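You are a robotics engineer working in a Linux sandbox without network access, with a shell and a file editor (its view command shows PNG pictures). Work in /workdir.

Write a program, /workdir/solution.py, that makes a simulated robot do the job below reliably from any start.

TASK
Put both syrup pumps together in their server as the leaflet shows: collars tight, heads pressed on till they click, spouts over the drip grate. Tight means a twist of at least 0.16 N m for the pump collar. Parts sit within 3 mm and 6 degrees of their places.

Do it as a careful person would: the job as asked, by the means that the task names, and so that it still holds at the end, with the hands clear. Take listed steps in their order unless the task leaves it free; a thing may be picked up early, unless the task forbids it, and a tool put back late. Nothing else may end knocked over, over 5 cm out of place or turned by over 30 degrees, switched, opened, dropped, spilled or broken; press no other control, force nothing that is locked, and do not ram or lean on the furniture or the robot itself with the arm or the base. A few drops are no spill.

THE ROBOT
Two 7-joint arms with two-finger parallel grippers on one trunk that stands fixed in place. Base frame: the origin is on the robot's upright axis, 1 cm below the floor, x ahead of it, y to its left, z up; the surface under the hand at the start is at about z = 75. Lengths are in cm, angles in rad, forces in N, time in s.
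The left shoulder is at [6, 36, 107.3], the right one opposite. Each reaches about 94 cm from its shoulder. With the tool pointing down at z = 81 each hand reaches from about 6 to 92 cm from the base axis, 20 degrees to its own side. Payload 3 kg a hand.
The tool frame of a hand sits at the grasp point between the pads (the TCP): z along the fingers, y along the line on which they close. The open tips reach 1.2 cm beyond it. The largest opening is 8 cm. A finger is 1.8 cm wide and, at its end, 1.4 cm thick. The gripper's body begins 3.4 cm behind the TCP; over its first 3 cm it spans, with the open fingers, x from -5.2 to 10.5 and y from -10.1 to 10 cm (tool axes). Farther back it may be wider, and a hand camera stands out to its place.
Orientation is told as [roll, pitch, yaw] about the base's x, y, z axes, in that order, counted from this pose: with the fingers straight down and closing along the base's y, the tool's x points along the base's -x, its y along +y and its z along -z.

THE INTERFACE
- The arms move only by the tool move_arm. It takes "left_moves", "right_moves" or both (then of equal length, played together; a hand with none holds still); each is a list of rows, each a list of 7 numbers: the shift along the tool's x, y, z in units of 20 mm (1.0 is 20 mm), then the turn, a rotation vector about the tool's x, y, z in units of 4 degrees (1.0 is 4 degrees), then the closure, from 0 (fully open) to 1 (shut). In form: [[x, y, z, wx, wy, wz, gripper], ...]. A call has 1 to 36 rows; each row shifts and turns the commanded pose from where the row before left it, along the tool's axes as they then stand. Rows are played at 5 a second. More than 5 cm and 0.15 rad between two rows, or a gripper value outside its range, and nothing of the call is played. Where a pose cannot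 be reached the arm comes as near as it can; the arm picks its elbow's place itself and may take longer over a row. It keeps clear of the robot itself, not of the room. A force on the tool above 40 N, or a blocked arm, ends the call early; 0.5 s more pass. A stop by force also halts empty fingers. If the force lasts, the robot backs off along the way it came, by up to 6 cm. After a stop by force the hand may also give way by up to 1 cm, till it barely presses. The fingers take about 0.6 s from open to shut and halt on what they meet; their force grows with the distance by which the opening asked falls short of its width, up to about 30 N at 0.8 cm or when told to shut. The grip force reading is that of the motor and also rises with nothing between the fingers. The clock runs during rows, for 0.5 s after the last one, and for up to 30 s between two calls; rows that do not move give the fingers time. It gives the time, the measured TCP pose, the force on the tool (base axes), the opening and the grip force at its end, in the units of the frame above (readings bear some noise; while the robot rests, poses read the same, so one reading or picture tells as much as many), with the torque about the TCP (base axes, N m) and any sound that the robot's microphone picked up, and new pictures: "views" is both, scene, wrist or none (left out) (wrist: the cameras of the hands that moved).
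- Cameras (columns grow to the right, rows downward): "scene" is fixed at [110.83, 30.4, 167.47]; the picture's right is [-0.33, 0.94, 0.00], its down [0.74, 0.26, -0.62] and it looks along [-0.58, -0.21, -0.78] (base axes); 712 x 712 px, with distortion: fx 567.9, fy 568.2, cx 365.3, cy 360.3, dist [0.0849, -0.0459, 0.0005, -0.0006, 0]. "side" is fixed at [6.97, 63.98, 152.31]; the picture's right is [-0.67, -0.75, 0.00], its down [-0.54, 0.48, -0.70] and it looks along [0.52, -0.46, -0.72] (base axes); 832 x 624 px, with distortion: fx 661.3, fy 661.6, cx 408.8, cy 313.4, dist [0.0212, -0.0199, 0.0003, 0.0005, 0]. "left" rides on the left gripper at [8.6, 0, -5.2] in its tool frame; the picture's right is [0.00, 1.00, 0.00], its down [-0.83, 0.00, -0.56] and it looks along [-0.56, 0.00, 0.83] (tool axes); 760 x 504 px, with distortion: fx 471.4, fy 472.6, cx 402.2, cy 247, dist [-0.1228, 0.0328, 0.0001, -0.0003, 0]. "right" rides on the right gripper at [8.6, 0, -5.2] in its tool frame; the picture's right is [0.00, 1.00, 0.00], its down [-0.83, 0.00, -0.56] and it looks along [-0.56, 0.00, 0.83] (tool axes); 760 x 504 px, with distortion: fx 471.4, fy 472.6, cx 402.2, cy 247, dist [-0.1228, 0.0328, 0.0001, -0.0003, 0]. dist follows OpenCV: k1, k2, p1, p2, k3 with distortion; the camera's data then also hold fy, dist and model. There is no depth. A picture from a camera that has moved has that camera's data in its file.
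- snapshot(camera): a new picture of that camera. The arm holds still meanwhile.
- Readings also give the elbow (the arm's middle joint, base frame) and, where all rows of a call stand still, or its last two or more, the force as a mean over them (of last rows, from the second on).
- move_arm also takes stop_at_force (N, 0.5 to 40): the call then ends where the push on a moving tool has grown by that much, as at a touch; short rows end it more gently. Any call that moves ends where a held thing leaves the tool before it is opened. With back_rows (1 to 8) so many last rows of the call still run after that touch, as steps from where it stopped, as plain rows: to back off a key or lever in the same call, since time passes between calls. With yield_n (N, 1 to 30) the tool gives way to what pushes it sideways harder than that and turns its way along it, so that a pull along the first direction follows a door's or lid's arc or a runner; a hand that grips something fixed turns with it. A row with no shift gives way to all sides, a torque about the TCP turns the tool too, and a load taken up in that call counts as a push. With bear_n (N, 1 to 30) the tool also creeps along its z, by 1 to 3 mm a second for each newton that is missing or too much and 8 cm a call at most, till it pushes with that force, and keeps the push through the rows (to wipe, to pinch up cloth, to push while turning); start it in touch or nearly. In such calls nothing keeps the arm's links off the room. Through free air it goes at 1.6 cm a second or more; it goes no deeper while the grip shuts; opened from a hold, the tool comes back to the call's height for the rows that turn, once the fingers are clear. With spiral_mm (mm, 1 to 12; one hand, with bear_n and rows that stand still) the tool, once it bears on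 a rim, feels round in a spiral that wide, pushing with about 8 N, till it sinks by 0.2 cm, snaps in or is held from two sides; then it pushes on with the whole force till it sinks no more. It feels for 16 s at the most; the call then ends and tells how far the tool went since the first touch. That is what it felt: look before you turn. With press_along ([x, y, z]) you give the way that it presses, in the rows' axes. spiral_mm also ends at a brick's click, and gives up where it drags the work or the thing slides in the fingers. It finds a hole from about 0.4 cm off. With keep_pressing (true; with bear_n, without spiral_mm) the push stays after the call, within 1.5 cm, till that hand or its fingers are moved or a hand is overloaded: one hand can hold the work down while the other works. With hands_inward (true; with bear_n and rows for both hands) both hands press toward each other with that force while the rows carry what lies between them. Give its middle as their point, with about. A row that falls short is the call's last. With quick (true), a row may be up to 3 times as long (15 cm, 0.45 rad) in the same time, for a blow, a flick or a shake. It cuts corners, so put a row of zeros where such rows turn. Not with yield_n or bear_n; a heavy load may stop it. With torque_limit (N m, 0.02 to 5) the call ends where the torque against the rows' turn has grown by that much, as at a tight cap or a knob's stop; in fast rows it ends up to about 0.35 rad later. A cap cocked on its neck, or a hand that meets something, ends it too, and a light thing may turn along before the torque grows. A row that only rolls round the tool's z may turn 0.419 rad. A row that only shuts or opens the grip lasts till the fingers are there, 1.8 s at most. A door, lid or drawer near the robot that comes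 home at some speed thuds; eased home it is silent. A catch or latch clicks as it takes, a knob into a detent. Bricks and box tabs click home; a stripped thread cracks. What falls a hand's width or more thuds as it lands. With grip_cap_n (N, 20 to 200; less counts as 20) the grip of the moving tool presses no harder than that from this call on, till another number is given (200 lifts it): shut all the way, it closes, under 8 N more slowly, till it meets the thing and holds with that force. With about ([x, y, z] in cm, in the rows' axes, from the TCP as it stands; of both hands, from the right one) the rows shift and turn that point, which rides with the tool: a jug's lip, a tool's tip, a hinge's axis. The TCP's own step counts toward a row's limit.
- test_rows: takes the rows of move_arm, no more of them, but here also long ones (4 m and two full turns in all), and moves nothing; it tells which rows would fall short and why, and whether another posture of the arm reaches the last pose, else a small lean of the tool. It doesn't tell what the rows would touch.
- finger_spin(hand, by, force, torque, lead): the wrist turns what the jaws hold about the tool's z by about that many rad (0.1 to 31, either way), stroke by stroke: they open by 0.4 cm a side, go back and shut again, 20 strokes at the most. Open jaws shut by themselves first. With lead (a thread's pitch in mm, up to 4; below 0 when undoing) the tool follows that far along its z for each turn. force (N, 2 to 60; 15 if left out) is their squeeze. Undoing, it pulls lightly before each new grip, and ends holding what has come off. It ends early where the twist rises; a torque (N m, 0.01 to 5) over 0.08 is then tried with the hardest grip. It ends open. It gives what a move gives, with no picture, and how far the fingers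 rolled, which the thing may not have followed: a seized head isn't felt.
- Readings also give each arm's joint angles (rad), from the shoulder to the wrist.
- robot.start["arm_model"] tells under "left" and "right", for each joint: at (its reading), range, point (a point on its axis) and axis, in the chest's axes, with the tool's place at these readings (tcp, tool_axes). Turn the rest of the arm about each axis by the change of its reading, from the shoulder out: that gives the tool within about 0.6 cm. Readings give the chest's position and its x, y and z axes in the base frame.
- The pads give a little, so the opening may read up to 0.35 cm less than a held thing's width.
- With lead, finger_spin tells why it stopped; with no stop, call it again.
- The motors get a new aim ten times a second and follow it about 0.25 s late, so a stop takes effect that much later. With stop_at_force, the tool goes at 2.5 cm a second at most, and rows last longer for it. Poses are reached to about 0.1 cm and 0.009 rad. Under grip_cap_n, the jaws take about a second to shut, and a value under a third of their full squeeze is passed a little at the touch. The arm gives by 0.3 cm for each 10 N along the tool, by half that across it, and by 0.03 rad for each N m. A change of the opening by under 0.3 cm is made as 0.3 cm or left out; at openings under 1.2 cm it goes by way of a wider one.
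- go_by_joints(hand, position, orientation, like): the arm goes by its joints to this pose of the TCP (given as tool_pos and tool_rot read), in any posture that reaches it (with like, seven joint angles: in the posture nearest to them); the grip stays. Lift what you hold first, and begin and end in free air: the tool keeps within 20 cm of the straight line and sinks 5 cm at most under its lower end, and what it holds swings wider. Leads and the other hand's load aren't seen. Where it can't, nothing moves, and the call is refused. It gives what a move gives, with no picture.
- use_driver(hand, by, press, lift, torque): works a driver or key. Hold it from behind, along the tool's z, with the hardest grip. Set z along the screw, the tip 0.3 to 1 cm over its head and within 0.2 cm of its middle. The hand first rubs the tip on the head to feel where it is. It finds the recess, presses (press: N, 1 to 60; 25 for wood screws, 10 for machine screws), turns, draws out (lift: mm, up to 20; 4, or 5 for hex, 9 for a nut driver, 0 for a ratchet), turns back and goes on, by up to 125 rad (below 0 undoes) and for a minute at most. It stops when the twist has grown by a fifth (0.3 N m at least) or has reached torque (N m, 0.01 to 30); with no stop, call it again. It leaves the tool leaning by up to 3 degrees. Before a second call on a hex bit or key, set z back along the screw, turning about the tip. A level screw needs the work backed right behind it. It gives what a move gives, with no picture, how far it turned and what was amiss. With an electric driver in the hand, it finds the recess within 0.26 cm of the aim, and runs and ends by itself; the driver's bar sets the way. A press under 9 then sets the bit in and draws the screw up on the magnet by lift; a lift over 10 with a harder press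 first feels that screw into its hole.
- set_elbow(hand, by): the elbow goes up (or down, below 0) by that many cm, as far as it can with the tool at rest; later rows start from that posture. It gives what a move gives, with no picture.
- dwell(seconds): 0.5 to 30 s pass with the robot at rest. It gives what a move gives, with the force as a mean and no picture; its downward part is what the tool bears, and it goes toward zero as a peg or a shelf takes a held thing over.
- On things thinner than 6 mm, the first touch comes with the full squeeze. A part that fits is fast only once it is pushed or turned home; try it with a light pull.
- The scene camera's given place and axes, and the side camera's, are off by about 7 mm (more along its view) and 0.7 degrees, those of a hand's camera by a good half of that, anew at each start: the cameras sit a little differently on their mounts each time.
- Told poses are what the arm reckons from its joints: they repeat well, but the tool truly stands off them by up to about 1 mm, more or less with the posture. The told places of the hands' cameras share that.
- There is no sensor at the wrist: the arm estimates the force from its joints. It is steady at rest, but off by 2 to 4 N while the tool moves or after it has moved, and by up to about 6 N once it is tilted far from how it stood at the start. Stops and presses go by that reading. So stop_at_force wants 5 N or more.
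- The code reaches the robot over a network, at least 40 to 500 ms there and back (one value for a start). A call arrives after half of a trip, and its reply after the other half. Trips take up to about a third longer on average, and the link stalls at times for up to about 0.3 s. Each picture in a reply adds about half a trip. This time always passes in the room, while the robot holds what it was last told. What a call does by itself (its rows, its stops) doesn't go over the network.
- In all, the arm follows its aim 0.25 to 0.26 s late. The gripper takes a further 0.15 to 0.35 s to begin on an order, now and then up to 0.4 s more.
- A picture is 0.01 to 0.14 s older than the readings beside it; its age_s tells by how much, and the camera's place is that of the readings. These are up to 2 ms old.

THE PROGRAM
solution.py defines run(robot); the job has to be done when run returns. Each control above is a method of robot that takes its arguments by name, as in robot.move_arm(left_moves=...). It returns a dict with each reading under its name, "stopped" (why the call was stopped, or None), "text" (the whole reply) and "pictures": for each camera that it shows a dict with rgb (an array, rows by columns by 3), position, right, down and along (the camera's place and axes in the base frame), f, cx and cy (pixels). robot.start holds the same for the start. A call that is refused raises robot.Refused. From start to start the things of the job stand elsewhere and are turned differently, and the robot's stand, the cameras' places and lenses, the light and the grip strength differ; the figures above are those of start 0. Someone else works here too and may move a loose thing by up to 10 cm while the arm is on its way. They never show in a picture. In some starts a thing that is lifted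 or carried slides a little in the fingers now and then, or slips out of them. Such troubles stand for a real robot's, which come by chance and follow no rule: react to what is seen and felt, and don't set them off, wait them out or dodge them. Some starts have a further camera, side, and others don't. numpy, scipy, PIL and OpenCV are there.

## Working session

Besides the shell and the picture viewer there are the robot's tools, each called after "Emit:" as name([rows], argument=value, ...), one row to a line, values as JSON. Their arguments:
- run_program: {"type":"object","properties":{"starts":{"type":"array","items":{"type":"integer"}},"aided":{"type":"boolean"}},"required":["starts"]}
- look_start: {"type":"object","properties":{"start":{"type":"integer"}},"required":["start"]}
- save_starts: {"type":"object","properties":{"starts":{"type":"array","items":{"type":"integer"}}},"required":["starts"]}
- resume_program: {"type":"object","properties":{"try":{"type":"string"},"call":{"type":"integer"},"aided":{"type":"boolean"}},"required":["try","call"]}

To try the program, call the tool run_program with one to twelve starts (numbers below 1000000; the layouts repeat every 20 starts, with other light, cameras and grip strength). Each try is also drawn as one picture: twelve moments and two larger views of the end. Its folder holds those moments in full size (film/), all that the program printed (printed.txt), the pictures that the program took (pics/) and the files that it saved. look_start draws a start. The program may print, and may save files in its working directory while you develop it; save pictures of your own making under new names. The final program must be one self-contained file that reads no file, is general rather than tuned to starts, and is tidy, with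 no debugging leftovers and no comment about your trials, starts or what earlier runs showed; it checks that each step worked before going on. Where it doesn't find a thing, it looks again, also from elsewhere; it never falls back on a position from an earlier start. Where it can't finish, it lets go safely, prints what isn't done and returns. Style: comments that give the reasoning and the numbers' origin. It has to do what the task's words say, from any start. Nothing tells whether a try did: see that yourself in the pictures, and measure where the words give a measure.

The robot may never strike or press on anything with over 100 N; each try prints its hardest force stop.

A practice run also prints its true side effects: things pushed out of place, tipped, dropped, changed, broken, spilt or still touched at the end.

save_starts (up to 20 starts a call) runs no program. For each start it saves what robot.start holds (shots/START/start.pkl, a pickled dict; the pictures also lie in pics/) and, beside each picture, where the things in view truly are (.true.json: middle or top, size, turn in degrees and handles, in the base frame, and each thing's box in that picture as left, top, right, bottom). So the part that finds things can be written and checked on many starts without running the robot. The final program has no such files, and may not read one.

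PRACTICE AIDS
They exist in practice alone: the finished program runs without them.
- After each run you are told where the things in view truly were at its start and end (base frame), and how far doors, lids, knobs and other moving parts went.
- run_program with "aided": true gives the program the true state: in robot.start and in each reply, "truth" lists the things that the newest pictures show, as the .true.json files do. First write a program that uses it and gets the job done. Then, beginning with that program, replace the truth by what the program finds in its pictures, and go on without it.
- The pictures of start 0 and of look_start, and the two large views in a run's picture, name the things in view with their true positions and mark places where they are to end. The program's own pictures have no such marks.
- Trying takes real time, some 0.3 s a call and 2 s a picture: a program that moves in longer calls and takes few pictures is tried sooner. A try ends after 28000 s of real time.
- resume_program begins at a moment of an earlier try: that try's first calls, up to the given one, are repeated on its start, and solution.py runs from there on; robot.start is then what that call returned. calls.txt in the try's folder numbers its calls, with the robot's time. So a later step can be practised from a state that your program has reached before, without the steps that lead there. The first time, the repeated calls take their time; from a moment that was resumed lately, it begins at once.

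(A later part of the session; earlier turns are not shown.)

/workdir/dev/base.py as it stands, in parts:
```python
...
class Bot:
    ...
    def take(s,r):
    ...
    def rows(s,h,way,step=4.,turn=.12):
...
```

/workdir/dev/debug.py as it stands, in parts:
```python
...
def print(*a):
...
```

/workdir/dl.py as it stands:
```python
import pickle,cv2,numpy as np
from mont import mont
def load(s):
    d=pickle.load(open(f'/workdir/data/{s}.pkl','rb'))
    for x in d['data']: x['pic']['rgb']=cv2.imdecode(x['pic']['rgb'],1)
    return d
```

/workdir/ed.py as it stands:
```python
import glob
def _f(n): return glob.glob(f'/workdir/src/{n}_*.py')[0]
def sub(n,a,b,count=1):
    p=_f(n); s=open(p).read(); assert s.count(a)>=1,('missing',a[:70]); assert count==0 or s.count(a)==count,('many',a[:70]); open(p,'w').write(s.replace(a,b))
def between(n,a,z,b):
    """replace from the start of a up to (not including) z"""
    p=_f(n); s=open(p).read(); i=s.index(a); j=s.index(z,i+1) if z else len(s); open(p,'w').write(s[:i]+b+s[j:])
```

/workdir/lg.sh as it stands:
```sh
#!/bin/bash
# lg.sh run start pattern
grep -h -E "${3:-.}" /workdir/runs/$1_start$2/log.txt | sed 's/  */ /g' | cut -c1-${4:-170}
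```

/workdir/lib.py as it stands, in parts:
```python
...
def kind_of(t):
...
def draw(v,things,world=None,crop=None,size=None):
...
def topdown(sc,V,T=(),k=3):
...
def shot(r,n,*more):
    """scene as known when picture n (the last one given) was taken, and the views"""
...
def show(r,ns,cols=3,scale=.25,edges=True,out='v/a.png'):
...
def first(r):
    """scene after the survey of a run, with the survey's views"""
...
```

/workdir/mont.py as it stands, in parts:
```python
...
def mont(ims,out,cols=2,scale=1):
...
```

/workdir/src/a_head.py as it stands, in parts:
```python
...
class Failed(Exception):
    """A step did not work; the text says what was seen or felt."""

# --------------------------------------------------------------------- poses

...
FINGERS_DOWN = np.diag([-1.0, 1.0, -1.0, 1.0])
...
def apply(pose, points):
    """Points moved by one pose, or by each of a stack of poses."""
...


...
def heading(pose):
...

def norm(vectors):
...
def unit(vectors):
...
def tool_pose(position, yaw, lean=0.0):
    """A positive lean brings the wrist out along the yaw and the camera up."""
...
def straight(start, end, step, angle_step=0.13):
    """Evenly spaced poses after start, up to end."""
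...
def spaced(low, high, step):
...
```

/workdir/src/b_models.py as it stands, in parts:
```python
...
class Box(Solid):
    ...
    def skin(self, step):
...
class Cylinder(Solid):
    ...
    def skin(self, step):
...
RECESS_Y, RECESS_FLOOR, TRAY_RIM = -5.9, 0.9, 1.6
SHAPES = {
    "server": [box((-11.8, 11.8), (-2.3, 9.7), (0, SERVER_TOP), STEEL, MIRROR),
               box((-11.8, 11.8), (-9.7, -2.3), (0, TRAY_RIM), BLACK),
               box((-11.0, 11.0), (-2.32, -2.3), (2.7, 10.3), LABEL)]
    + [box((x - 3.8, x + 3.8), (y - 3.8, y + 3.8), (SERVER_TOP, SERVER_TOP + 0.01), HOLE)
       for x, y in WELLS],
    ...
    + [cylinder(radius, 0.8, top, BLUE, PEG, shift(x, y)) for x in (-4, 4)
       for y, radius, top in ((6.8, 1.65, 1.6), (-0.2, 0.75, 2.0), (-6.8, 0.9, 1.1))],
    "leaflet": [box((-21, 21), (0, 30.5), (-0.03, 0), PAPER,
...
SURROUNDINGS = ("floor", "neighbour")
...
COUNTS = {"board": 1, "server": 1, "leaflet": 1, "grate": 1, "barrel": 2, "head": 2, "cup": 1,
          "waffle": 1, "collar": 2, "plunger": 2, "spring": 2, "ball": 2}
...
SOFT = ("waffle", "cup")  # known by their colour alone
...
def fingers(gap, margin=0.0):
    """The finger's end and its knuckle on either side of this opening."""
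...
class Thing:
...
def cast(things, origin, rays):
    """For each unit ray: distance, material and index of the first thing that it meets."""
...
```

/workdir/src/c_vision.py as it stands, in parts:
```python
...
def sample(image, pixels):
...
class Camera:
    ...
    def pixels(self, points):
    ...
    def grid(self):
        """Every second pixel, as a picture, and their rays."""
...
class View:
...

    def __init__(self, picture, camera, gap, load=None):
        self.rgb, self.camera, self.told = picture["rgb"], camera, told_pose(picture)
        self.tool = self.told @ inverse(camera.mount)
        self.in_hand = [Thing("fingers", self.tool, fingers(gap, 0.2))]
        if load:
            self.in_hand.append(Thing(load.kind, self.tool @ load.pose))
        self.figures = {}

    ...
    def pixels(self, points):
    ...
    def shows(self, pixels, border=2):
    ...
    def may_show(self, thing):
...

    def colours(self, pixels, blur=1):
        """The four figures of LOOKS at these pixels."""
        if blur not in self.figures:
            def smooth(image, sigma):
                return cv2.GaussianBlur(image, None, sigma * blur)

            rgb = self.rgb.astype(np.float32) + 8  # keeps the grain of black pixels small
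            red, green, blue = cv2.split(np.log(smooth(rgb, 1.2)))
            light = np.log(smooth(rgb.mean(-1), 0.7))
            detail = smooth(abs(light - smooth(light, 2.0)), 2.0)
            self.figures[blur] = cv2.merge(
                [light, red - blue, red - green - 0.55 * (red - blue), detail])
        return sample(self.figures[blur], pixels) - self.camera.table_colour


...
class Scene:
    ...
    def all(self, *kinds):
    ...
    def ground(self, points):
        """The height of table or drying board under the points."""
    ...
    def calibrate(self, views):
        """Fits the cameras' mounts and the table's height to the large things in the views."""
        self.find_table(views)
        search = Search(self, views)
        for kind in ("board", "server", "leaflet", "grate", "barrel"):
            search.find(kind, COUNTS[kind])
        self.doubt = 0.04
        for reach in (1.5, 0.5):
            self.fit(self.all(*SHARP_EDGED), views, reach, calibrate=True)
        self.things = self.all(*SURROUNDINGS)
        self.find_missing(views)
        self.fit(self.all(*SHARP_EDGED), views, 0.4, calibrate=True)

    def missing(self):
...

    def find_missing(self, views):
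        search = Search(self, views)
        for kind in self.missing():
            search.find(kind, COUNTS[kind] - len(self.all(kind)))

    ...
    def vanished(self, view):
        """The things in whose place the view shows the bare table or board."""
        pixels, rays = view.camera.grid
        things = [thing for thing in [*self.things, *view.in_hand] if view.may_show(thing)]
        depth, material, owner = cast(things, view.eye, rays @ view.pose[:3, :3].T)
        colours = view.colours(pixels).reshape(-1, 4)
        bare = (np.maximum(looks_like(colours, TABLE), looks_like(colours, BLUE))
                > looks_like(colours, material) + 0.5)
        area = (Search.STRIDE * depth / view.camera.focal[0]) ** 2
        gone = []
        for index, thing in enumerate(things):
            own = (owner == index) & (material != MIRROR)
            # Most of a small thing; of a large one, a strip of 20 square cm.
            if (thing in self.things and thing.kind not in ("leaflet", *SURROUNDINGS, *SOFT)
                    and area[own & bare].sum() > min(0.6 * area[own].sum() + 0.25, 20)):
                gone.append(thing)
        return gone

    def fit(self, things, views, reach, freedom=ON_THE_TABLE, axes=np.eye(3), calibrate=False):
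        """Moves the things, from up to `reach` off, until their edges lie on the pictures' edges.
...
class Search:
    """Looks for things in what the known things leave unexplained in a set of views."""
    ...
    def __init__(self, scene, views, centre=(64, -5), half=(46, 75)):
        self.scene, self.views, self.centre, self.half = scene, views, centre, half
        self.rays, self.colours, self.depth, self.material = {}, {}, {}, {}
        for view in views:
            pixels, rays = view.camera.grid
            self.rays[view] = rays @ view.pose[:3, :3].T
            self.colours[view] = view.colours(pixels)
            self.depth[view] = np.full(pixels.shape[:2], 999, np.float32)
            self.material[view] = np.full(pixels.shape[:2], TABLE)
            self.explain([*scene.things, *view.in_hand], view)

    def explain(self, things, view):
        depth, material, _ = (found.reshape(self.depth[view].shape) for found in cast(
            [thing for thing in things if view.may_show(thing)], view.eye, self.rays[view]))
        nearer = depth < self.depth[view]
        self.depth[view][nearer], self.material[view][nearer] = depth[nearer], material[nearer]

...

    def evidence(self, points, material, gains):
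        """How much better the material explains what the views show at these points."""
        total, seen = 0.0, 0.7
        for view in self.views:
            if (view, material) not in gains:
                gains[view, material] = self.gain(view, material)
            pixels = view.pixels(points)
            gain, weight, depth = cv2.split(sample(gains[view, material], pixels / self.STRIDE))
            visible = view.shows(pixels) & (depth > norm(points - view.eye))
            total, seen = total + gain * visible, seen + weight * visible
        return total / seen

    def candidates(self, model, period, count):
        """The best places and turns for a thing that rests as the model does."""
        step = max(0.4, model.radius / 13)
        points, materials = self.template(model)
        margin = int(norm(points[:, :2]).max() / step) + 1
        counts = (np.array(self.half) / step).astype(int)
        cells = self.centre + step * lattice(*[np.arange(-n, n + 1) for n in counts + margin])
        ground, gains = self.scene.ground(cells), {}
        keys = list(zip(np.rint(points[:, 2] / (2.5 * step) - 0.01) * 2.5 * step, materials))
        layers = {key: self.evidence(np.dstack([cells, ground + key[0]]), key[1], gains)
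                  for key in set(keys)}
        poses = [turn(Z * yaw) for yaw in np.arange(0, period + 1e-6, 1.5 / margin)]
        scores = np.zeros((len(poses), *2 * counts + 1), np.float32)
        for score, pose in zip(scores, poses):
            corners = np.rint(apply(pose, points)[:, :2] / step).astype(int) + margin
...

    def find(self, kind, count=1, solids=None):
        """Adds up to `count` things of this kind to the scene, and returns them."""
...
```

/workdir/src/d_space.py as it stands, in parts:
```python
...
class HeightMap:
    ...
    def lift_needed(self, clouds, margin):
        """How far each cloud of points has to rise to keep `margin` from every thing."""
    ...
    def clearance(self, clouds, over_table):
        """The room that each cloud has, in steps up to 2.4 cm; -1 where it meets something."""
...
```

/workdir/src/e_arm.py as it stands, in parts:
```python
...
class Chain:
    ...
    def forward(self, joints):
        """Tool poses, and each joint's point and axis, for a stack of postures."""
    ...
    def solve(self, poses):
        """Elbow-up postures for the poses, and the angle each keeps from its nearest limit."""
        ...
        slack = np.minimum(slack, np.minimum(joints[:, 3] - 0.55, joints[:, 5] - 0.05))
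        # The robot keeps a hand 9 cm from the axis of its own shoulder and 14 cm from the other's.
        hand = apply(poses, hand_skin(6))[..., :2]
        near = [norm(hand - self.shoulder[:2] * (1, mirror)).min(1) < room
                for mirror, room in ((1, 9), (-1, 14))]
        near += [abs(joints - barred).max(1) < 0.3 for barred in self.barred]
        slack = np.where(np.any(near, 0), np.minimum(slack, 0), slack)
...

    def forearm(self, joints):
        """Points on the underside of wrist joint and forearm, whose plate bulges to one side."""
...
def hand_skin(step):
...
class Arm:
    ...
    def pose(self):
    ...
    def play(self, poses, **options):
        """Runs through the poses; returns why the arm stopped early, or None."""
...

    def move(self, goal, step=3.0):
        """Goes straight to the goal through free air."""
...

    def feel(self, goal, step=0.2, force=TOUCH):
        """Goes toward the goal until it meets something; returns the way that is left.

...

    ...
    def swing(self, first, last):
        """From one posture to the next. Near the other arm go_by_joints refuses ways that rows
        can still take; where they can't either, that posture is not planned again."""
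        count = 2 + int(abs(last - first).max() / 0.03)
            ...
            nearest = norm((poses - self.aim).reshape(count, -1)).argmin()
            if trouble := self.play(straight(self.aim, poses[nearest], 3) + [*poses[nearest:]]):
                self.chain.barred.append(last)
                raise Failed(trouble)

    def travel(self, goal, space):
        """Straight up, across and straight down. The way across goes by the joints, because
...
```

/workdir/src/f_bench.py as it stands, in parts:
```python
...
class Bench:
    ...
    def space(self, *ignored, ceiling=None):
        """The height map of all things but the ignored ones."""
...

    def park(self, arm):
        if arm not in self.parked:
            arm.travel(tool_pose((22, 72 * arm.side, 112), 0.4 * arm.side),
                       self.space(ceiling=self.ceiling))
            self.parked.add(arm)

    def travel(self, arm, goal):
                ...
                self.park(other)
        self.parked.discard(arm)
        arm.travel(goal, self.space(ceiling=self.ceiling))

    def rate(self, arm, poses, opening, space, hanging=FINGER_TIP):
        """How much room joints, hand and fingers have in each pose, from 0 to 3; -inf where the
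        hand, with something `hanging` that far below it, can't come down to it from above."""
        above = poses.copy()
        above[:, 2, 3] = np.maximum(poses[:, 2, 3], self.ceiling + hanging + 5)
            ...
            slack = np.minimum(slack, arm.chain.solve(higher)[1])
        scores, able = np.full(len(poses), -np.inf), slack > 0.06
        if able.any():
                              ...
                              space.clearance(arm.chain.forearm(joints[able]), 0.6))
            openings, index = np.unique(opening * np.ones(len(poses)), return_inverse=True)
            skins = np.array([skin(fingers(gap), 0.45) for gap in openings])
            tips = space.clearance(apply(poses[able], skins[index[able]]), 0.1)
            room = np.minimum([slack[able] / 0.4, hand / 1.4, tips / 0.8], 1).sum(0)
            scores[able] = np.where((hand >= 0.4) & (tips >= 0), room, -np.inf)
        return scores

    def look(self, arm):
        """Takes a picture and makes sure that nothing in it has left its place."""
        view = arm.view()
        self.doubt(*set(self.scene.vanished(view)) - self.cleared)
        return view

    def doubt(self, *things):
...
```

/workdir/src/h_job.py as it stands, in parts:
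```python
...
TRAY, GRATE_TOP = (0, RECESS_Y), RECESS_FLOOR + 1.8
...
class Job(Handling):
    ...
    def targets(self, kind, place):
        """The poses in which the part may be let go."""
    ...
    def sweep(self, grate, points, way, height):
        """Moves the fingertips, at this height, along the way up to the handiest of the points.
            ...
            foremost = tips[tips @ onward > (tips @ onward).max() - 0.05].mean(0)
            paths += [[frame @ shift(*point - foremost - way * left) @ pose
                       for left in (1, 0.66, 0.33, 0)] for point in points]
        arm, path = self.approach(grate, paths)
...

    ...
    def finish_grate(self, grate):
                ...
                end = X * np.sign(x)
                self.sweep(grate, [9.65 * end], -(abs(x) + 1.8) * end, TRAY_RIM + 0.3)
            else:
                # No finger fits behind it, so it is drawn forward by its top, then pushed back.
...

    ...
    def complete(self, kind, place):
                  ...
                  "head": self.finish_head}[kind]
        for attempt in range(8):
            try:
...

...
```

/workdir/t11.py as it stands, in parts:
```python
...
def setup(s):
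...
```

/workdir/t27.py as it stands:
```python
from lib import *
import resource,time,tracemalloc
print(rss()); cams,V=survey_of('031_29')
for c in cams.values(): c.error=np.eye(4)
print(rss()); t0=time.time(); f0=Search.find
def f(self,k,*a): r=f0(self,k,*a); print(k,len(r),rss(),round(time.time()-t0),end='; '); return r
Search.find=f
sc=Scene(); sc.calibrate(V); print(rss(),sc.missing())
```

```bash
cd /workdir && cat > t28.py <<'E'
from t11 import *
job,sc=setup(2); D=pickle.load(open('runs/033_start22/reach.pkl','rb')); rows=[]
for h,p,q,t0,t,got in D:
    A=job.arms[h=='right']; B=job.arms[h=='left']; _,P,ax=A.chain.forward(q[None]); P=P[0]; S=B.chain.shoulder*(1,1,0)+Z*107.3
    seg=lambda a,b:norm(np.linspace(a,b,30)-S).min()
    bul=ax[0,5]*A.chain.sense*7
    rows.append((h[0],'X' if t else 'D' if abs(got-q).max()>.15 else '.',q[3],seg(P[3],P[5]),seg(P[5]+bul,P[5]+bul+9*unit(P[3]-P[5])),seg(p[:3,3]-10*p[:3,2],p[:3,3]-29*p[:3,2]),norm(apply(p,hand_skin(2))-S).min(),q[5],bool(t0),abs(got-q).max()))
print(A.chain.range.T, len(rows),sum(r[1]!='.' for r in rows))
f=lambda r:' '.join(x if isinstance(x,str) else f'{x:.2f}' if x<5 else f'{x:.0f}' for x in r)
for r in sorted(rows,key=lambda r:min(r[3:7]))[:28]: print(f(r))
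print()
for r in sorted(rows,key=lambda r:r[2]):
    if r[1]!='.' and min(r[3:7])>20 : print(f(r))
print(np.sort([r[2] for r in rows if r[1]=='.'])[:20])
E
python3 t28.py
```

```text
[[-2.86 -1.73 -2.86  0.1  -2.86 -0.58 -3.65]
 [ 2.86  1.73  2.86  3.04  2.86  3.12  2.08]] 160 11
r X 1.16 29 23 25 14 1.68 0.00 0.18
r . 1.81 30 25 26 15 0.60 0.00 0.06
r . 0.99 30 24 26 15 1.73 0.00 0.06
r . 1.90 34 29 27 15 0.84 0.00 0.00
r . 2.02 35 31 27 16 1.10 0.00 0.04
r D 2.23 35 32 27 16 0.73 0.00 0.22
r . 1.35 31 27 28 16 0.89 0.00 0.02
r . 1.23 32 27 28 16 1.49 0.00 0.03
r . 1.37 34 31 27 16 1.10 0.00 0.01
r . 1.00 30 24 27 17 1.34 0.00 0.07
r . 2.03 36 31 28 17 0.63 0.00 0.14
l D 2.12 36 32 28 17 0.96 0.00 0.17
l . 1.77 32 27 27 17 1.14 0.00 0.06
r . 1.64 32 28 25 17 1.15 0.00 0.02
r . 1.74 32 31 27 18 0.89 0.00 0.01
r . 1.35 31 27 27 18 1.09 0.00 0.02
r . 0.96 32 28 25 18 1.55 0.00 0.00
r . 1.74 38 34 28 18 1.29 0.00 0.04
r . 0.91 37 32 30 18 1.72 0.00 0.05
r . 1.59 39 35 30 18 1.63 0.00 0.04
r . 1.37 31 25 26 18 1.81 0.00 0.06
r . 1.36 35 30 30 18 1.29 0.00 0.04
r . 1.73 38 35 29 18 1.25 0.00 0.09
l . 1.68 36 31 29 18 1.57 0.00 0.01
r . 1.21 36 33 29 18 1.35 0.00 0.01
r . 1.28 29 23 27 18 1.95 0.00 0.06
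l X 0.76 26 19 27 18 1.28 0.00 0.80
r . 1.26 39 35 31 19 2.01 0.00 0.04

r D 2.04 46 42 36 28 1.22 0.00 0.21
r D 2.13 40 35 32 26 1.13 0.00 0.23
l D 2.16 40 35 34 23 0.93 0.00 0.21
r D 2.18 41 36 33 20 0.61 0.00 0.20
[0.58 0.59 0.6  0.61 0.63 0.66 0.68 0.69 0.69 0.7  0.71 0.72 0.75 0.75 0.76 0.78 0.78 0.79 0.79 0.83]
```

```bash
cd /workdir && sed -i 's/^for h,p,q,t0,t,got in D:/for p in (tool_pose((25,36,100),0),tool_pose((30.6,40.3,103),-1.5),tool_pose((30.6,40.3,101),-1.7,.2),tool_pose((30.6,40.3,101),1.4,.2),tool_pose((30.6,40.3,101),1.4,-.2)): q=job.arms[1].chain.solve(p[None])[0][0]; D.append(("right",p,q,0,"x",q))\nfor h,p,q,t0,t,got in D:/' t28.py && cat >> t28.py <<'E'
print('--')
for r in sorted(rows,key=lambda r:r[4]):
    if r[1]=='X' or r[4]<27 or r[-1]>.25: print(f(r))
E
python3 t28.py | sed -n '/--/,$p'; python3 - <<'E'
from lib import *
for r,n in (('031_22',101),('031_39',103),('031_39',107)):
    sc,(v,)=shot(r,n); print(v.tool[:3,3],v.tool[:3,2],heading(v.tool@FINGERS_DOWN))
E
```

```text
--
r X 1.21 23 18 19 8 1.22 0.00 0.00
l X 0.76 26 19 27 18 1.28 0.00 0.80
r X 1.08 26 20 25 14 1.06 0.00 0.00
r X 1.08 26 20 25 14 1.06 0.00 0.00
r X 0.35 27 21 26 15 1.64 0.00 0.00
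r . 1.28 29 23 27 18 1.95 0.00 0.06
r . 0.92 29 23 30 25 0.73 0.00 0.03
l . 0.79 30 23 31 25 1.22 0.00 0.00
r X 1.16 29 23 25 14 1.68 0.00 0.18
l . 1.12 30 24 29 19 1.32 0.00 0.01
r . 1.60 30 24 26 21 1.01 0.00 0.06
r . 1.00 30 24 27 17 1.34 0.00 0.07
r . 0.99 30 24 26 15 1.73 0.00 0.06
r . 1.17 30 24 29 20 0.97 0.00 0.03
r . 1.81 30 25 26 15 0.60 0.00 0.06
l . 0.91 32 25 32 23 2.05 0.00 0.03
r . 1.37 31 25 26 18 1.81 0.00 0.06
l . 1.66 31 26 25 20 1.08 0.00 0.04
r . 1.23 32 27 28 16 1.49 0.00 0.03
r . 1.31 32 27 28 19 1.12 0.00 0.05
r . 1.14 33 27 34 23 1.16 0.00 0.04
l . 0.91 33 27 32 28 1.08 0.00 0.02
l . 1.19 33 27 33 24 0.87 0.00 0.00
r X 0.86 32 28 26 15 1.37 0.00 0.00
[28.91 26.34 95.83] [ 0.  0. -1.] 1.572159824499232
[ 31.42  30.46 104.35] [-0. -0. -1.] 1.5716605182677648
[30.7  40.3  82.79] [-0.06  0.19 -0.98] 1.9064043196422442
```

```bash
cd /workdir && python3 -c "
from lib import *
show(None,[('031_36',75),('031_22',17),('031_22',18),('031_22',38),('031_34',51),('031_39',39)],3,.19)"; ./lg.sh 031 22 | sed -n 2,12p
```

```text
[48 p15] ===== grate (0, -5.9) 64.9
[48 p15] pick grate right [28.11 21.41 72.93] lean 0.2 
[58 p17] . r stop7 z 3.23 off [-0.05 0.08 1.47] F [ 1.1 -0.8 1.3] gap 6.91 STOP 7 /8 
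[59 p17] . r stop7 z 3.24 off [-0.08 0.08 1.48] F [ 1.3 -0.9 0.2] gap 6.91 STOP 2 /3 
[59 p17] ! grate: the hand met something on its way to the grate
[59 p17] pick grate right [28.09 21.41 72.93] lean 0.2 
[64 p18] ! grate: the grate is not seen where it was
[73 p21] pick grate right [32.13 20.41 72.93] lean 0.0 
[78 p22] . r J z 21.24 off [-13.56 -16.92 5.64] F [0.8 1. 0.9] gap 6.91 the robot refused (it found no way there; nothing moved) 
[85 p23] . r stop7 z 1.57 off [-0.05 0.04 -0.03] F [ 0.3 -1.8 0.6] gap 6.91 
[86 p23] . r grip200 z 1.59 off [-0.05 0.04 -0.01] F [-0.3 -1.9 0.1] gap 5.58 
```

View /workdir/v/a.png

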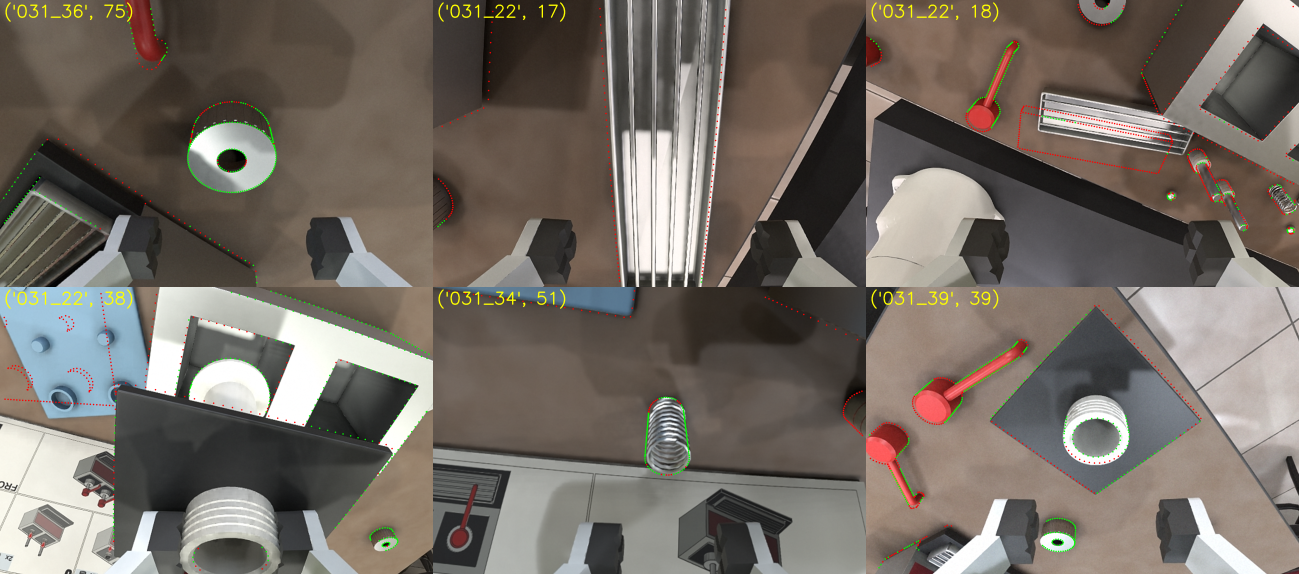

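```bash
cd /workdir && cat > t29.py <<'E'
from lib import *
sc,V=first('031_22'); b=sc.all('board')[0]; print(b.position,np.degrees(heading(b.pose))); cv2.imwrite('v/a.png',topdown(sc,V,k=5))
print([ (v.x['truth'] and [(t['centre'],t['yaw']) for t in v.x['truth'] if 'board' in t['name']]) for v in shot('031_22',10,38)[1]])
E
python3 t29.py;  ./lg.sh 031 22 | grep -v ' \. ' | sed -n 5,28p | cut -c1-120
```

```text
[ 51.05 -17.07  72.93] -75.18483255345494
[[], [([51.8, -12.3, 74.0], -67.0)]]
[59 p17] pick grate right [28.09 21.41 72.93] lean 0.2 
[64 p18] ! grate: the grate is not seen where it was
[73 p21] pick grate right [32.13 20.41 72.93] lean 0.0 
[86 p23] picked grate [-0. 0.04 0.07] a0.6 t0/0 30.7
[86 p23] put_down grate
[92 p24] load grate None [-0.03 -0.05 0.16] a0.2 t0/0 -> [-0.03 0.12 0.08] a0.3 t0/0
[95 p24] ! grate: the grate was put down to be taken anew
[95 p24] pick grate right [ 42. -32. 72.93] lean 0.4 
[107 p26] picked grate [-0.05 0.09 0.05] a-0.1 t0/0 30.9
[112 p27] load grate None [-0.02 -0.02 0.01] a-0.3 t3/3 -> [-0.02 0.11 0.01] a-0.1 t3/3
[115 p28] load grate None [-0.03 0.14 0.06] a-0.1 t3/3 -> [-0.03 0.12 0.05] a0.1 t3/3
[137 p31] server [-0.1 0.01 0.06] a-0.2 t0/0 0.57
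[137 p31] ! rests [0.59 0.42 0.27 0.63 0.29 0.29 0.3 0.3 0.3 0.33 0.34 0.47 0.42 0.38 0.38 0.38 0.36 0.35 0.35 0.31]
[164 p35] server [0.06 0.06 0.05] a-0.2 t0/0 0.58
[164 p35] ! rests [0.65 0.33 0.32 0.44 0.25 0.27 0.27 0.27 0.28 0.3 0.34 0.39 0.4 0.32 0.31 0.31 0.3 0.31 0.3 0.28]
[164 p35] grate [ 0.08 0.03 -0.07] a-0.2 t0/0 [0.97 2.77]
[164 p35] ===== barrel (-5.6, 3.7) 307.1
[164 p35] pick barrel left [57.28 31.22 72.93] lean 0.0 
[177 p37] picked barrel [ 0.11 -0.07 0.06] a-0.1 t0/0 31.0
[182 p38] ! barrel: the board is not seen where it was
[199 p42] server [-0.16 -0.1 0.06] a-0.2 t0/0 0.8
[199 p42] load barrel None [-0.07 -0.05 0.01] a0.1 t0/0 -> [-0.15 -0.06 0.03] a0.2 t0/0
[202 p43] server [-0.15 -0.09 0.06] a-0.2 t0/0 0.81
[202 p43] load barrel None [-0.17 -0.06 0.09] a-0.3 t0/0 -> [-0.17 -0.06 0.09] a-0.4 t0/0
```

View /workdir/v/a.png

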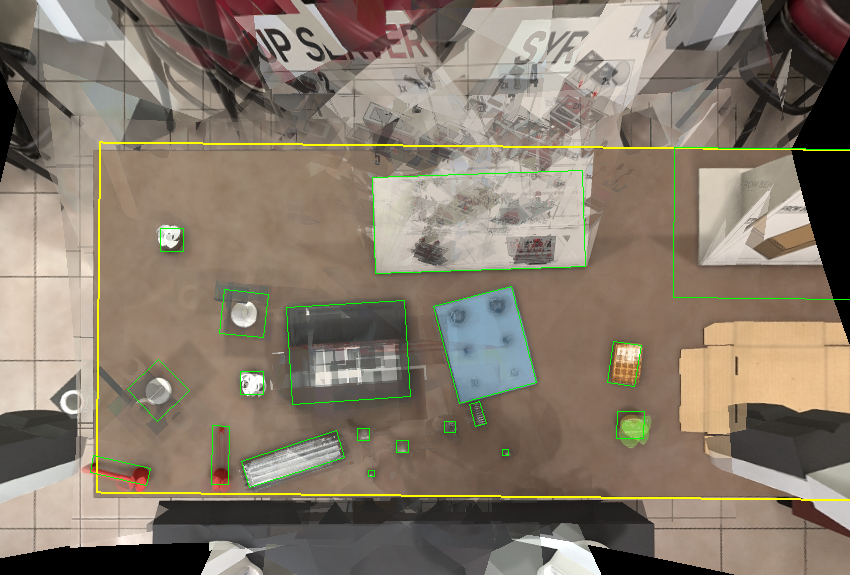

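```bash
cd /workdir && cat > t30.py <<'E'
from lib import *
import sys
# things that moved while not handled
for r in sys.argv[1:]:
  for d in sorted(glob.glob(f'runs/{r}_start*')):
    last={}; o=[]
    for f in sorted(glob.glob(d+'/p???.pkl')):
        x=pickle.load(open(f,'rb'))
        for t in x['truth']:
            k=kind_of(t)
            if k in('board','server','leaflet','cup','waffle') and 'box' not in t['name']:
                c=np.array(t['centre'])
                if t['name'] in last and norm(c-last[t['name']][1])>.35: o.append((k,last[t['name']][0],f[-7:-4],(c-last[t['name']][1])[:2]))
                last[t['name']]=f[-7:-4],c
    print(d[5:],o)
E
python3 t30.py 025 031 | cut -c1-200; python3 -c "
from lib import *
show('031_22',[24,25,26,27,28,29],3,.19)"
```

```text
025_start0 []
025_start1 []
025_start10 []
025_start11 []
025_start2 [('board', '023', '024', array([0.6, 4.7]))]
025_start5 []
025_start6 []
025_start7 []
025_start8 []
025_start9 []
031_start22 [('board', '029', '030', array([0.7, 4.8]))]
031_start23 []
031_start24 []
031_start29 []
031_start32 []
031_start33 []
031_start34 []
031_start35 []
031_start36 []
031_start37 []
031_start38 []
031_start39 []
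```

View /workdir/v/a.png

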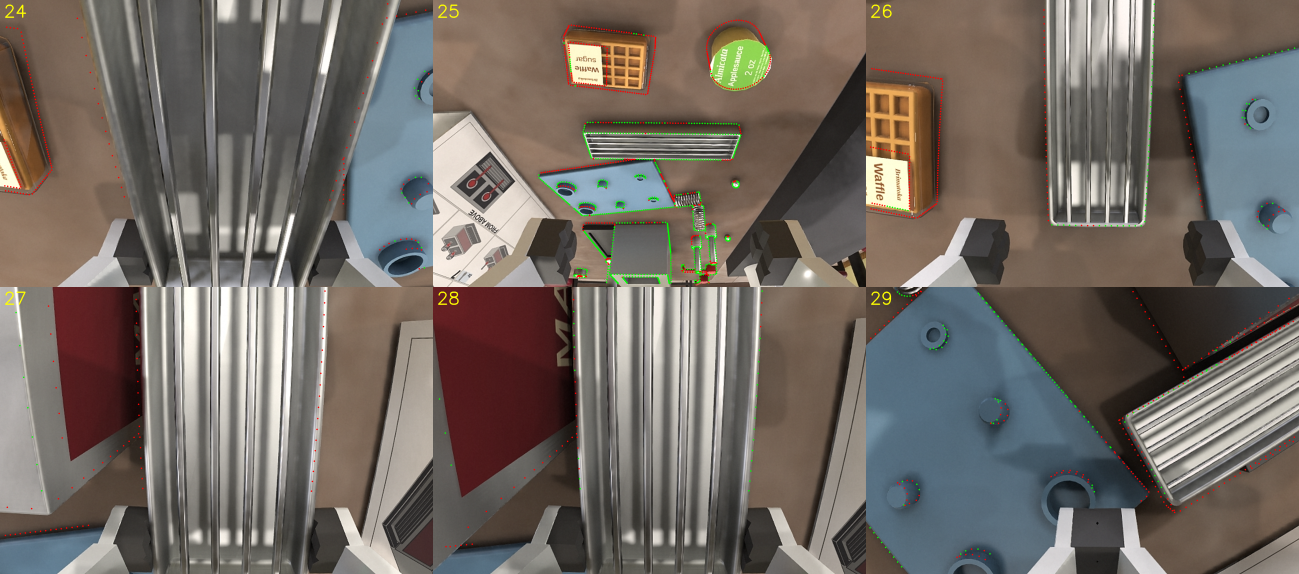

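```bash
cd /workdir && ./lg.sh 031 22 'p29\]'; cat > t31.py <<'E'
from lib import *
sc,V=shot('031_22',24,25,26,29); b=sc.all('board')[0]; V+=first('031_22')[1]
print([t for t in V[3].x['truth'] if 'board' in t['name']])
sc.fit([b],V,.4); ims=[]
for k in (1,2,3,4,5,6):
    s=b.solids[k]; t=Thing('x',b.pose,[s]); vs=sorted([v for v in V if v.shows(v.pixels(t.middle),40)],key=lambda v:norm(v.eye-t.middle)*(1.2-norm((v.eye-t.middle)[:2])/norm(v.eye-t.middle)))
    for v in vs[:2]: ims.append(draw(v,[b],[b],t,300))
mont(ims,'v/a.png',4,1)
E
python3 t31.py
```

```text
[125 p29] . r stop7 z 5.04 off [ 0.02 -0.01 -0.06] F [ 1.8 -1. 0.6] gap 0.0 
[126 p29] . r stop7 z 3.42 off [ 0.02 -0.04 0.02] F [ 0.6 -1.8 3.5] gap 0.0 
[127 p29] . r stop10 z 3.37 off [ 0.24 -4.65 -0.03] F [-0.4 0.1 4.5] gap 0.0 STOP 14/36 
[128 p29] . r stop10 z 3.36 off [ 0.26 -2.79 -0.04] F [ 0.9 -0.1 2. ] gap 0.0 STOP 23/34 
[129 p29] . r stop10 z 3.22 off [ 0.1 -0.2 -0.18] F [ 1. -3.8 -0.3] gap 0.0 
[{'name': 'drying board', 'centre': [51.1, -17.1, 74.0], 'size': [16.0, 20.0, 2.0], 'yaw': -75.0, 'tilt': 0, 'foot_top_z': [73.0, 75.0]}]
```

View /workdir/v/a.png

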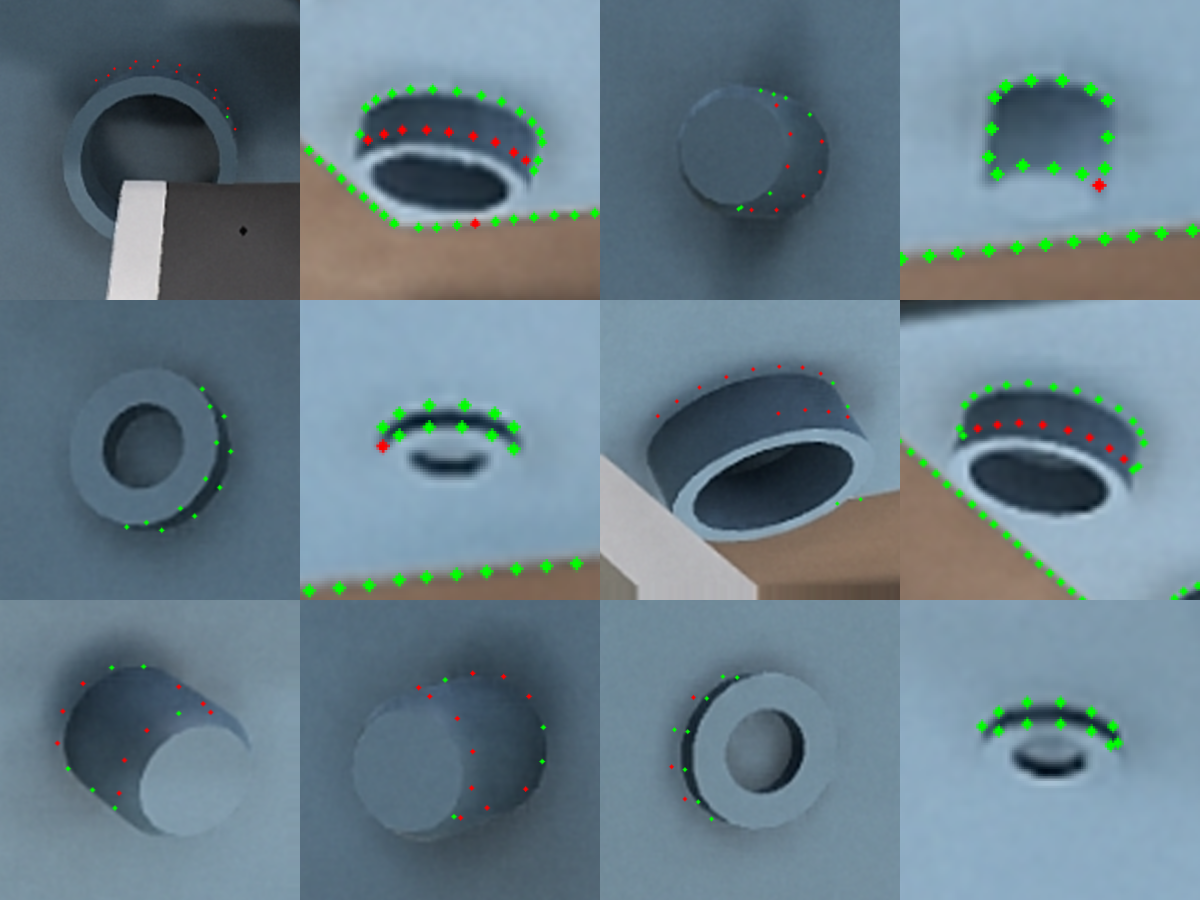

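```bash
cd /workdir && cat > e.py <<'E'
from ed import *
sub('b','(6.8, 1.65, 1.6)','(6.8, 1.65, 2.0)')
sub('h','''                self.sweep(grate, [9.65 * end], -(abs(x) + 1.8) * end, TRAY_RIM + 0.3)
''','''                # The way slopes as the grate does, and so begins above the drying board's pegs.
                self.sweep(grate, [9.65 * end], -(abs(x) + 1.8) * (end + 0.07 * Z), TRAY_RIM + 0.3)
''')
sub('h','for left in (1, 0.66, 0.33, 0)] for point in points]','for left in spaced(-1, 0, 2 / norm(way))] for point in points]')
sub('h','point - foremost - way * left','point - foremost + way * left')
# reach
sub('e','''        # The robot keeps a hand 9 cm from the axis of its own shoulder and 14 cm from the other's.
        hand = apply(poses, hand_skin(6))[..., :2]
        near = [norm(hand - self.shoulder[:2] * (1, mirror)).min(1) < room
                for mirror, room in ((1, 9), (-1, 14))]
''','''        # The robot keeps a hand 9 cm from the axis of its own shoulder and 15 cm from the other's,
        # and the wrist 31 cm from the other shoulder's joint.
        hand = apply(poses, hand_skin(6))[..., :2]
        near = [norm(hand - self.shoulder[:2] * (1, mirror)).min(1) < room
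                for mirror, room in ((1, 9), (-1, 15))]
        near.append(norm(points[:, 5] - self.points[1] * (1, -1, 1)) < 31)
''')
sub('a','''# --------------------------------------------------------------------- poses''','''class Stuck(Failed):
    """The arm did not get where it was sent."""


# --------------------------------------------------------------------- poses''')
between('e','    def move(self, goal','    def feel(','''    def follow(self, poses):
        """Runs through poses in free air. A posture that the arm misses is not planned again."""
        if trouble := self.play(poses):
            self.chain.barred.append(self.chain.solve(poses[-1][None])[0][0])
            raise Stuck(trouble)

    def move(self, goal, step=3.0):
        self.aim = self.pose
        self.follow(straight(self.aim, goal, step))

''')
sub('e','''        """From one posture to the next. Near the other arm go_by_joints refuses ways that rows
        can still take; where they can't either, that posture is not planned again."""''','''        """From one posture to the next. Near the other arm go_by_joints refuses ways that rows
        can still take."""''')
sub('e','''            if trouble := self.play(straight(self.aim, poses[nearest], 3) + [*poses[nearest:]]):
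                self.chain.barred.append(last)
                raise Failed(trouble)
''','''            self.follow(straight(self.aim, poses[nearest], 3) + [*poses[nearest:]])
''')
sub('f','''        arm.travel(goal, self.space(ceiling=self.ceiling))

    def rate(''','''        try:
            arm.travel(goal, self.space(ceiling=self.ceiling))
        except Stuck:  # it may still get away lower down, over just what stands there
            arm.travel(goal, self.space())

    def rate(''')
sub('f','''    def park(self, arm):
        if arm not in self.parked:
            arm.travel(tool_pose((22, 72 * arm.side, 112), 0.4 * arm.side),
                       self.space(ceiling=self.ceiling))
            self.parked.add(arm)
''','''    def cross(self, arm, goal):
        try:
            arm.travel(goal, self.space(ceiling=self.ceiling))
        except Stuck:  # it may still get away lower down, over just what stands there
            arm.travel(goal, self.space())

    def park(self, arm):
        if arm not in self.parked:
            self.cross(arm, tool_pose((22, 72 * arm.side, 112), 0.4 * arm.side))
            self.parked.add(arm)
''')
sub('f','''        self.parked.discard(arm)
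        try:
            arm.travel(goal, self.space(ceiling=self.ceiling))
        except Stuck:  # it may still get away lower down, over just what stands there
            arm.travel(goal, self.space())
''','''        self.parked.discard(arm)
        self.cross(arm, goal)
''')
# false alarms
sub('c','''            if (thing in self.things and thing.kind not in ("leaflet", *SURROUNDINGS, *SOFT)
''','''            if (thing in self.things and not thing.fitted
                    and thing.kind not in ("leaflet", *SURROUNDINGS, *SOFT)
''')
sub('h','for attempt in range(8):','for attempt in range(10):')
# memory
between('f','        scores, able = np.full(len(poses)','    def look(','''        openings, index = np.unique(opening * np.ones(len(poses)), return_inverse=True)
        jaws = np.array([skin(fingers(gap), 0.45) for gap in openings])
        scores, reached = np.full(len(poses), -np.inf), np.flatnonzero(slack > 0.06)
        for first in range(0, len(reached), 50):  # few at a time, to spare memory
            some = reached[first:first + 50]
            hand = np.minimum(space.clearance(apply(poses[some], hand_skin(0.9)), 0.6),
                              space.clearance(arm.chain.forearm(joints[some]), 0.6))
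            tips = space.clearance(apply(poses[some], jaws[index[some]]), 0.1)
            room = np.minimum([slack[some] / 0.4, hand / 1.4, tips / 0.8], 1).sum(0)
            scores[some] = np.where((hand >= 0.4) & (tips >= 0), room, -np.inf)
        return scores

''')
sub('c','''            self.figures[blur] = cv2.merge(
                [light, red - blue, red - green - 0.55 * (red - blue), detail])
        return sample(self.figures[blur], pixels) - self.camera.table_colour
''','''            figures = cv2.merge([light, red - blue, red - green - 0.55 * (red - blue), detail])
            self.figures[blur] = (figures * self.SCALE).astype(np.int16)
        return sample(self.figures[blur], pixels) / self.SCALE - self.camera.table_colour
''')
sub('c','''    def __init__(self, picture, camera, gap, load=None):''','''    SCALE = np.float32(4096)  # the figures are kept in 16 bits

    def __init__(self, picture, camera, gap, load=None):''')
sub('c','''        search = Search(self, views)
        for kind in ("board", "server", "leaflet", "grate", "barrel"):
            search.find(kind, COUNTS[kind])
''','''        self.find_missing(views, ("board", "server", "leaflet", "grate", "barrel"))
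''')
sub('c','''    def find_missing(self, views):
        search = Search(self, views)
        for kind in self.missing():
''','''    def find_missing(self, views, kinds=None):
        search = Search(self, views)
        for kind in kinds or self.missing():
''')
sub('c','''        self.rays, self.colours, self.depth, self.material = {}, {}, {}, {}
        for view in views:
            pixels, rays = view.camera.grid
            self.rays[view] = rays @ view.pose[:3, :3].T
''','''        self.colours, self.depth, self.material = {}, {}, {}
        for view in views:
            pixels = view.camera.grid[0]
''')
sub('c','np.full(pixels.shape[:2], TABLE)','np.full(pixels.shape[:2], TABLE, np.int8)')
sub('c','''        depth, material, _ = (found.reshape(self.depth[view].shape) for found in cast(
            [thing for thing in things if view.may_show(thing)], view.eye, self.rays[view]))
''','''        depth, material, _ = view.render([thing for thing in things if view.may_show(thing)])
''')
sub('c','''    def colours(self, pixels, blur=1):''','''    def render(self, things):
        """Distance, material and index of the thing that each pixel of the grid should show."""
        pixels, rays = self.camera.grid
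        return (found.reshape(pixels.shape[:2])
                for found in cast(things, self.eye, rays @ self.pose[:3, :3].T))

    def colours(self, pixels, blur=1):''')
sub('c','''        pixels, rays = view.camera.grid
        things = [thing for thing in [*self.things, *view.in_hand] if view.may_show(thing)]
        depth, material, owner = cast(things, view.eye, rays @ view.pose[:3, :3].T)
        colours = view.colours(pixels).reshape(-1, 4)
''','''        things = [thing for thing in [*self.things, *view.in_hand] if view.may_show(thing)]
        depth, material, owner = view.render(things)
        colours = view.colours(view.camera.grid[0])
''')
sub('c','''    def evidence(self, points, material, gains):
        """How much better the material explains what the views show at these points."""
        total, seen = 0.0, 0.7
        for view in self.views:
            if (view, material) not in gains:
                gains[view, material] = self.gain(view, material)
            pixels = view.pixels(points)
            gain, weight, depth = cv2.split(sample(gains[view, material], pixels / self.STRIDE))
''','''    def evidence(self, points, gains):
        """How much better a material, with these gains, explains the views at these points."""
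        total, seen = 0.0, 0.7
        for view in self.views:
            pixels = view.pixels(points)
            gain, weight, depth = cv2.split(sample(gains[view], pixels / self.STRIDE))
''')
sub('c','ground, gains = self.scene.ground(cells), {}','ground, layers = self.scene.ground(cells), {}')
sub('c','''        layers = {key: self.evidence(np.dstack([cells, ground + key[0]]), key[1], gains)
                  for key in set(keys)}
''','''        for material in set(materials):
            gains = {view: self.gain(view, material) for view in self.views}
            layers |= {key: self.evidence(np.dstack([cells, ground + key[0]]), gains)
                       for key in set(keys) if key[1] == material}
''')
E
python3 e.py; python3 t27.py; python3 - <<'E'
from t11 import *
print(len(hand_skin(.9)),len(hand_skin(6)))
for s in range(20):
    job,sc=setup(s); sp=job.space(sc.server,*sc.all('grate')); print(s,sp.lift_needed(apply(job.targets('grate',TRAY)[::2],skin(SHAPES['grate'],.4)),0.),end=' ')
print(job.arms[0].chain.points[1])
E
```

```text
(86, 86)
(103, 103)
board 1 (190, 205) 2; server 1 (199, 217) 3; leaflet 1 (202, 217) 4; grate 1 (199, 219) 4; barrel 2 (206, 222) 7; board 1 (211, 222) 9; server 1 (204, 222) 10; leaflet 1 (206, 222) 11; grate 1 (202, 222) 11; barrel 2 (209, 224) 14; head 2 (235, 264) 15; cup 1 (235, 264) 16; waffle 1 (200, 275) 17; collar 2 (226, 275) 23; plunger 2 (200, 275) 27; spring 2 (221, 275) 29; ball 2 (221, 275) 30; (221, 275) []
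1736 122
0 [-inf -inf] 1 [-1.08  -inf] 2 [-inf 7.85] 3 [-inf -inf] 4 [ 0.3 -inf] 5 [-inf -inf] 6 [7.85 -inf] 7 [-inf  2.6] 8 [-inf -inf] 9 [-inf 2.55] 10 [-inf -inf] 11 [-inf -inf] 12 [-inf -inf] 13 [-inf -inf] 14 [-inf -inf] 15 [-inf 0.28] 16 [-inf 6.92] 17 [-inf -inf] 18 [-inf -inf] 19 [-inf -inf] [  6.    35.99 107.3 ]
```

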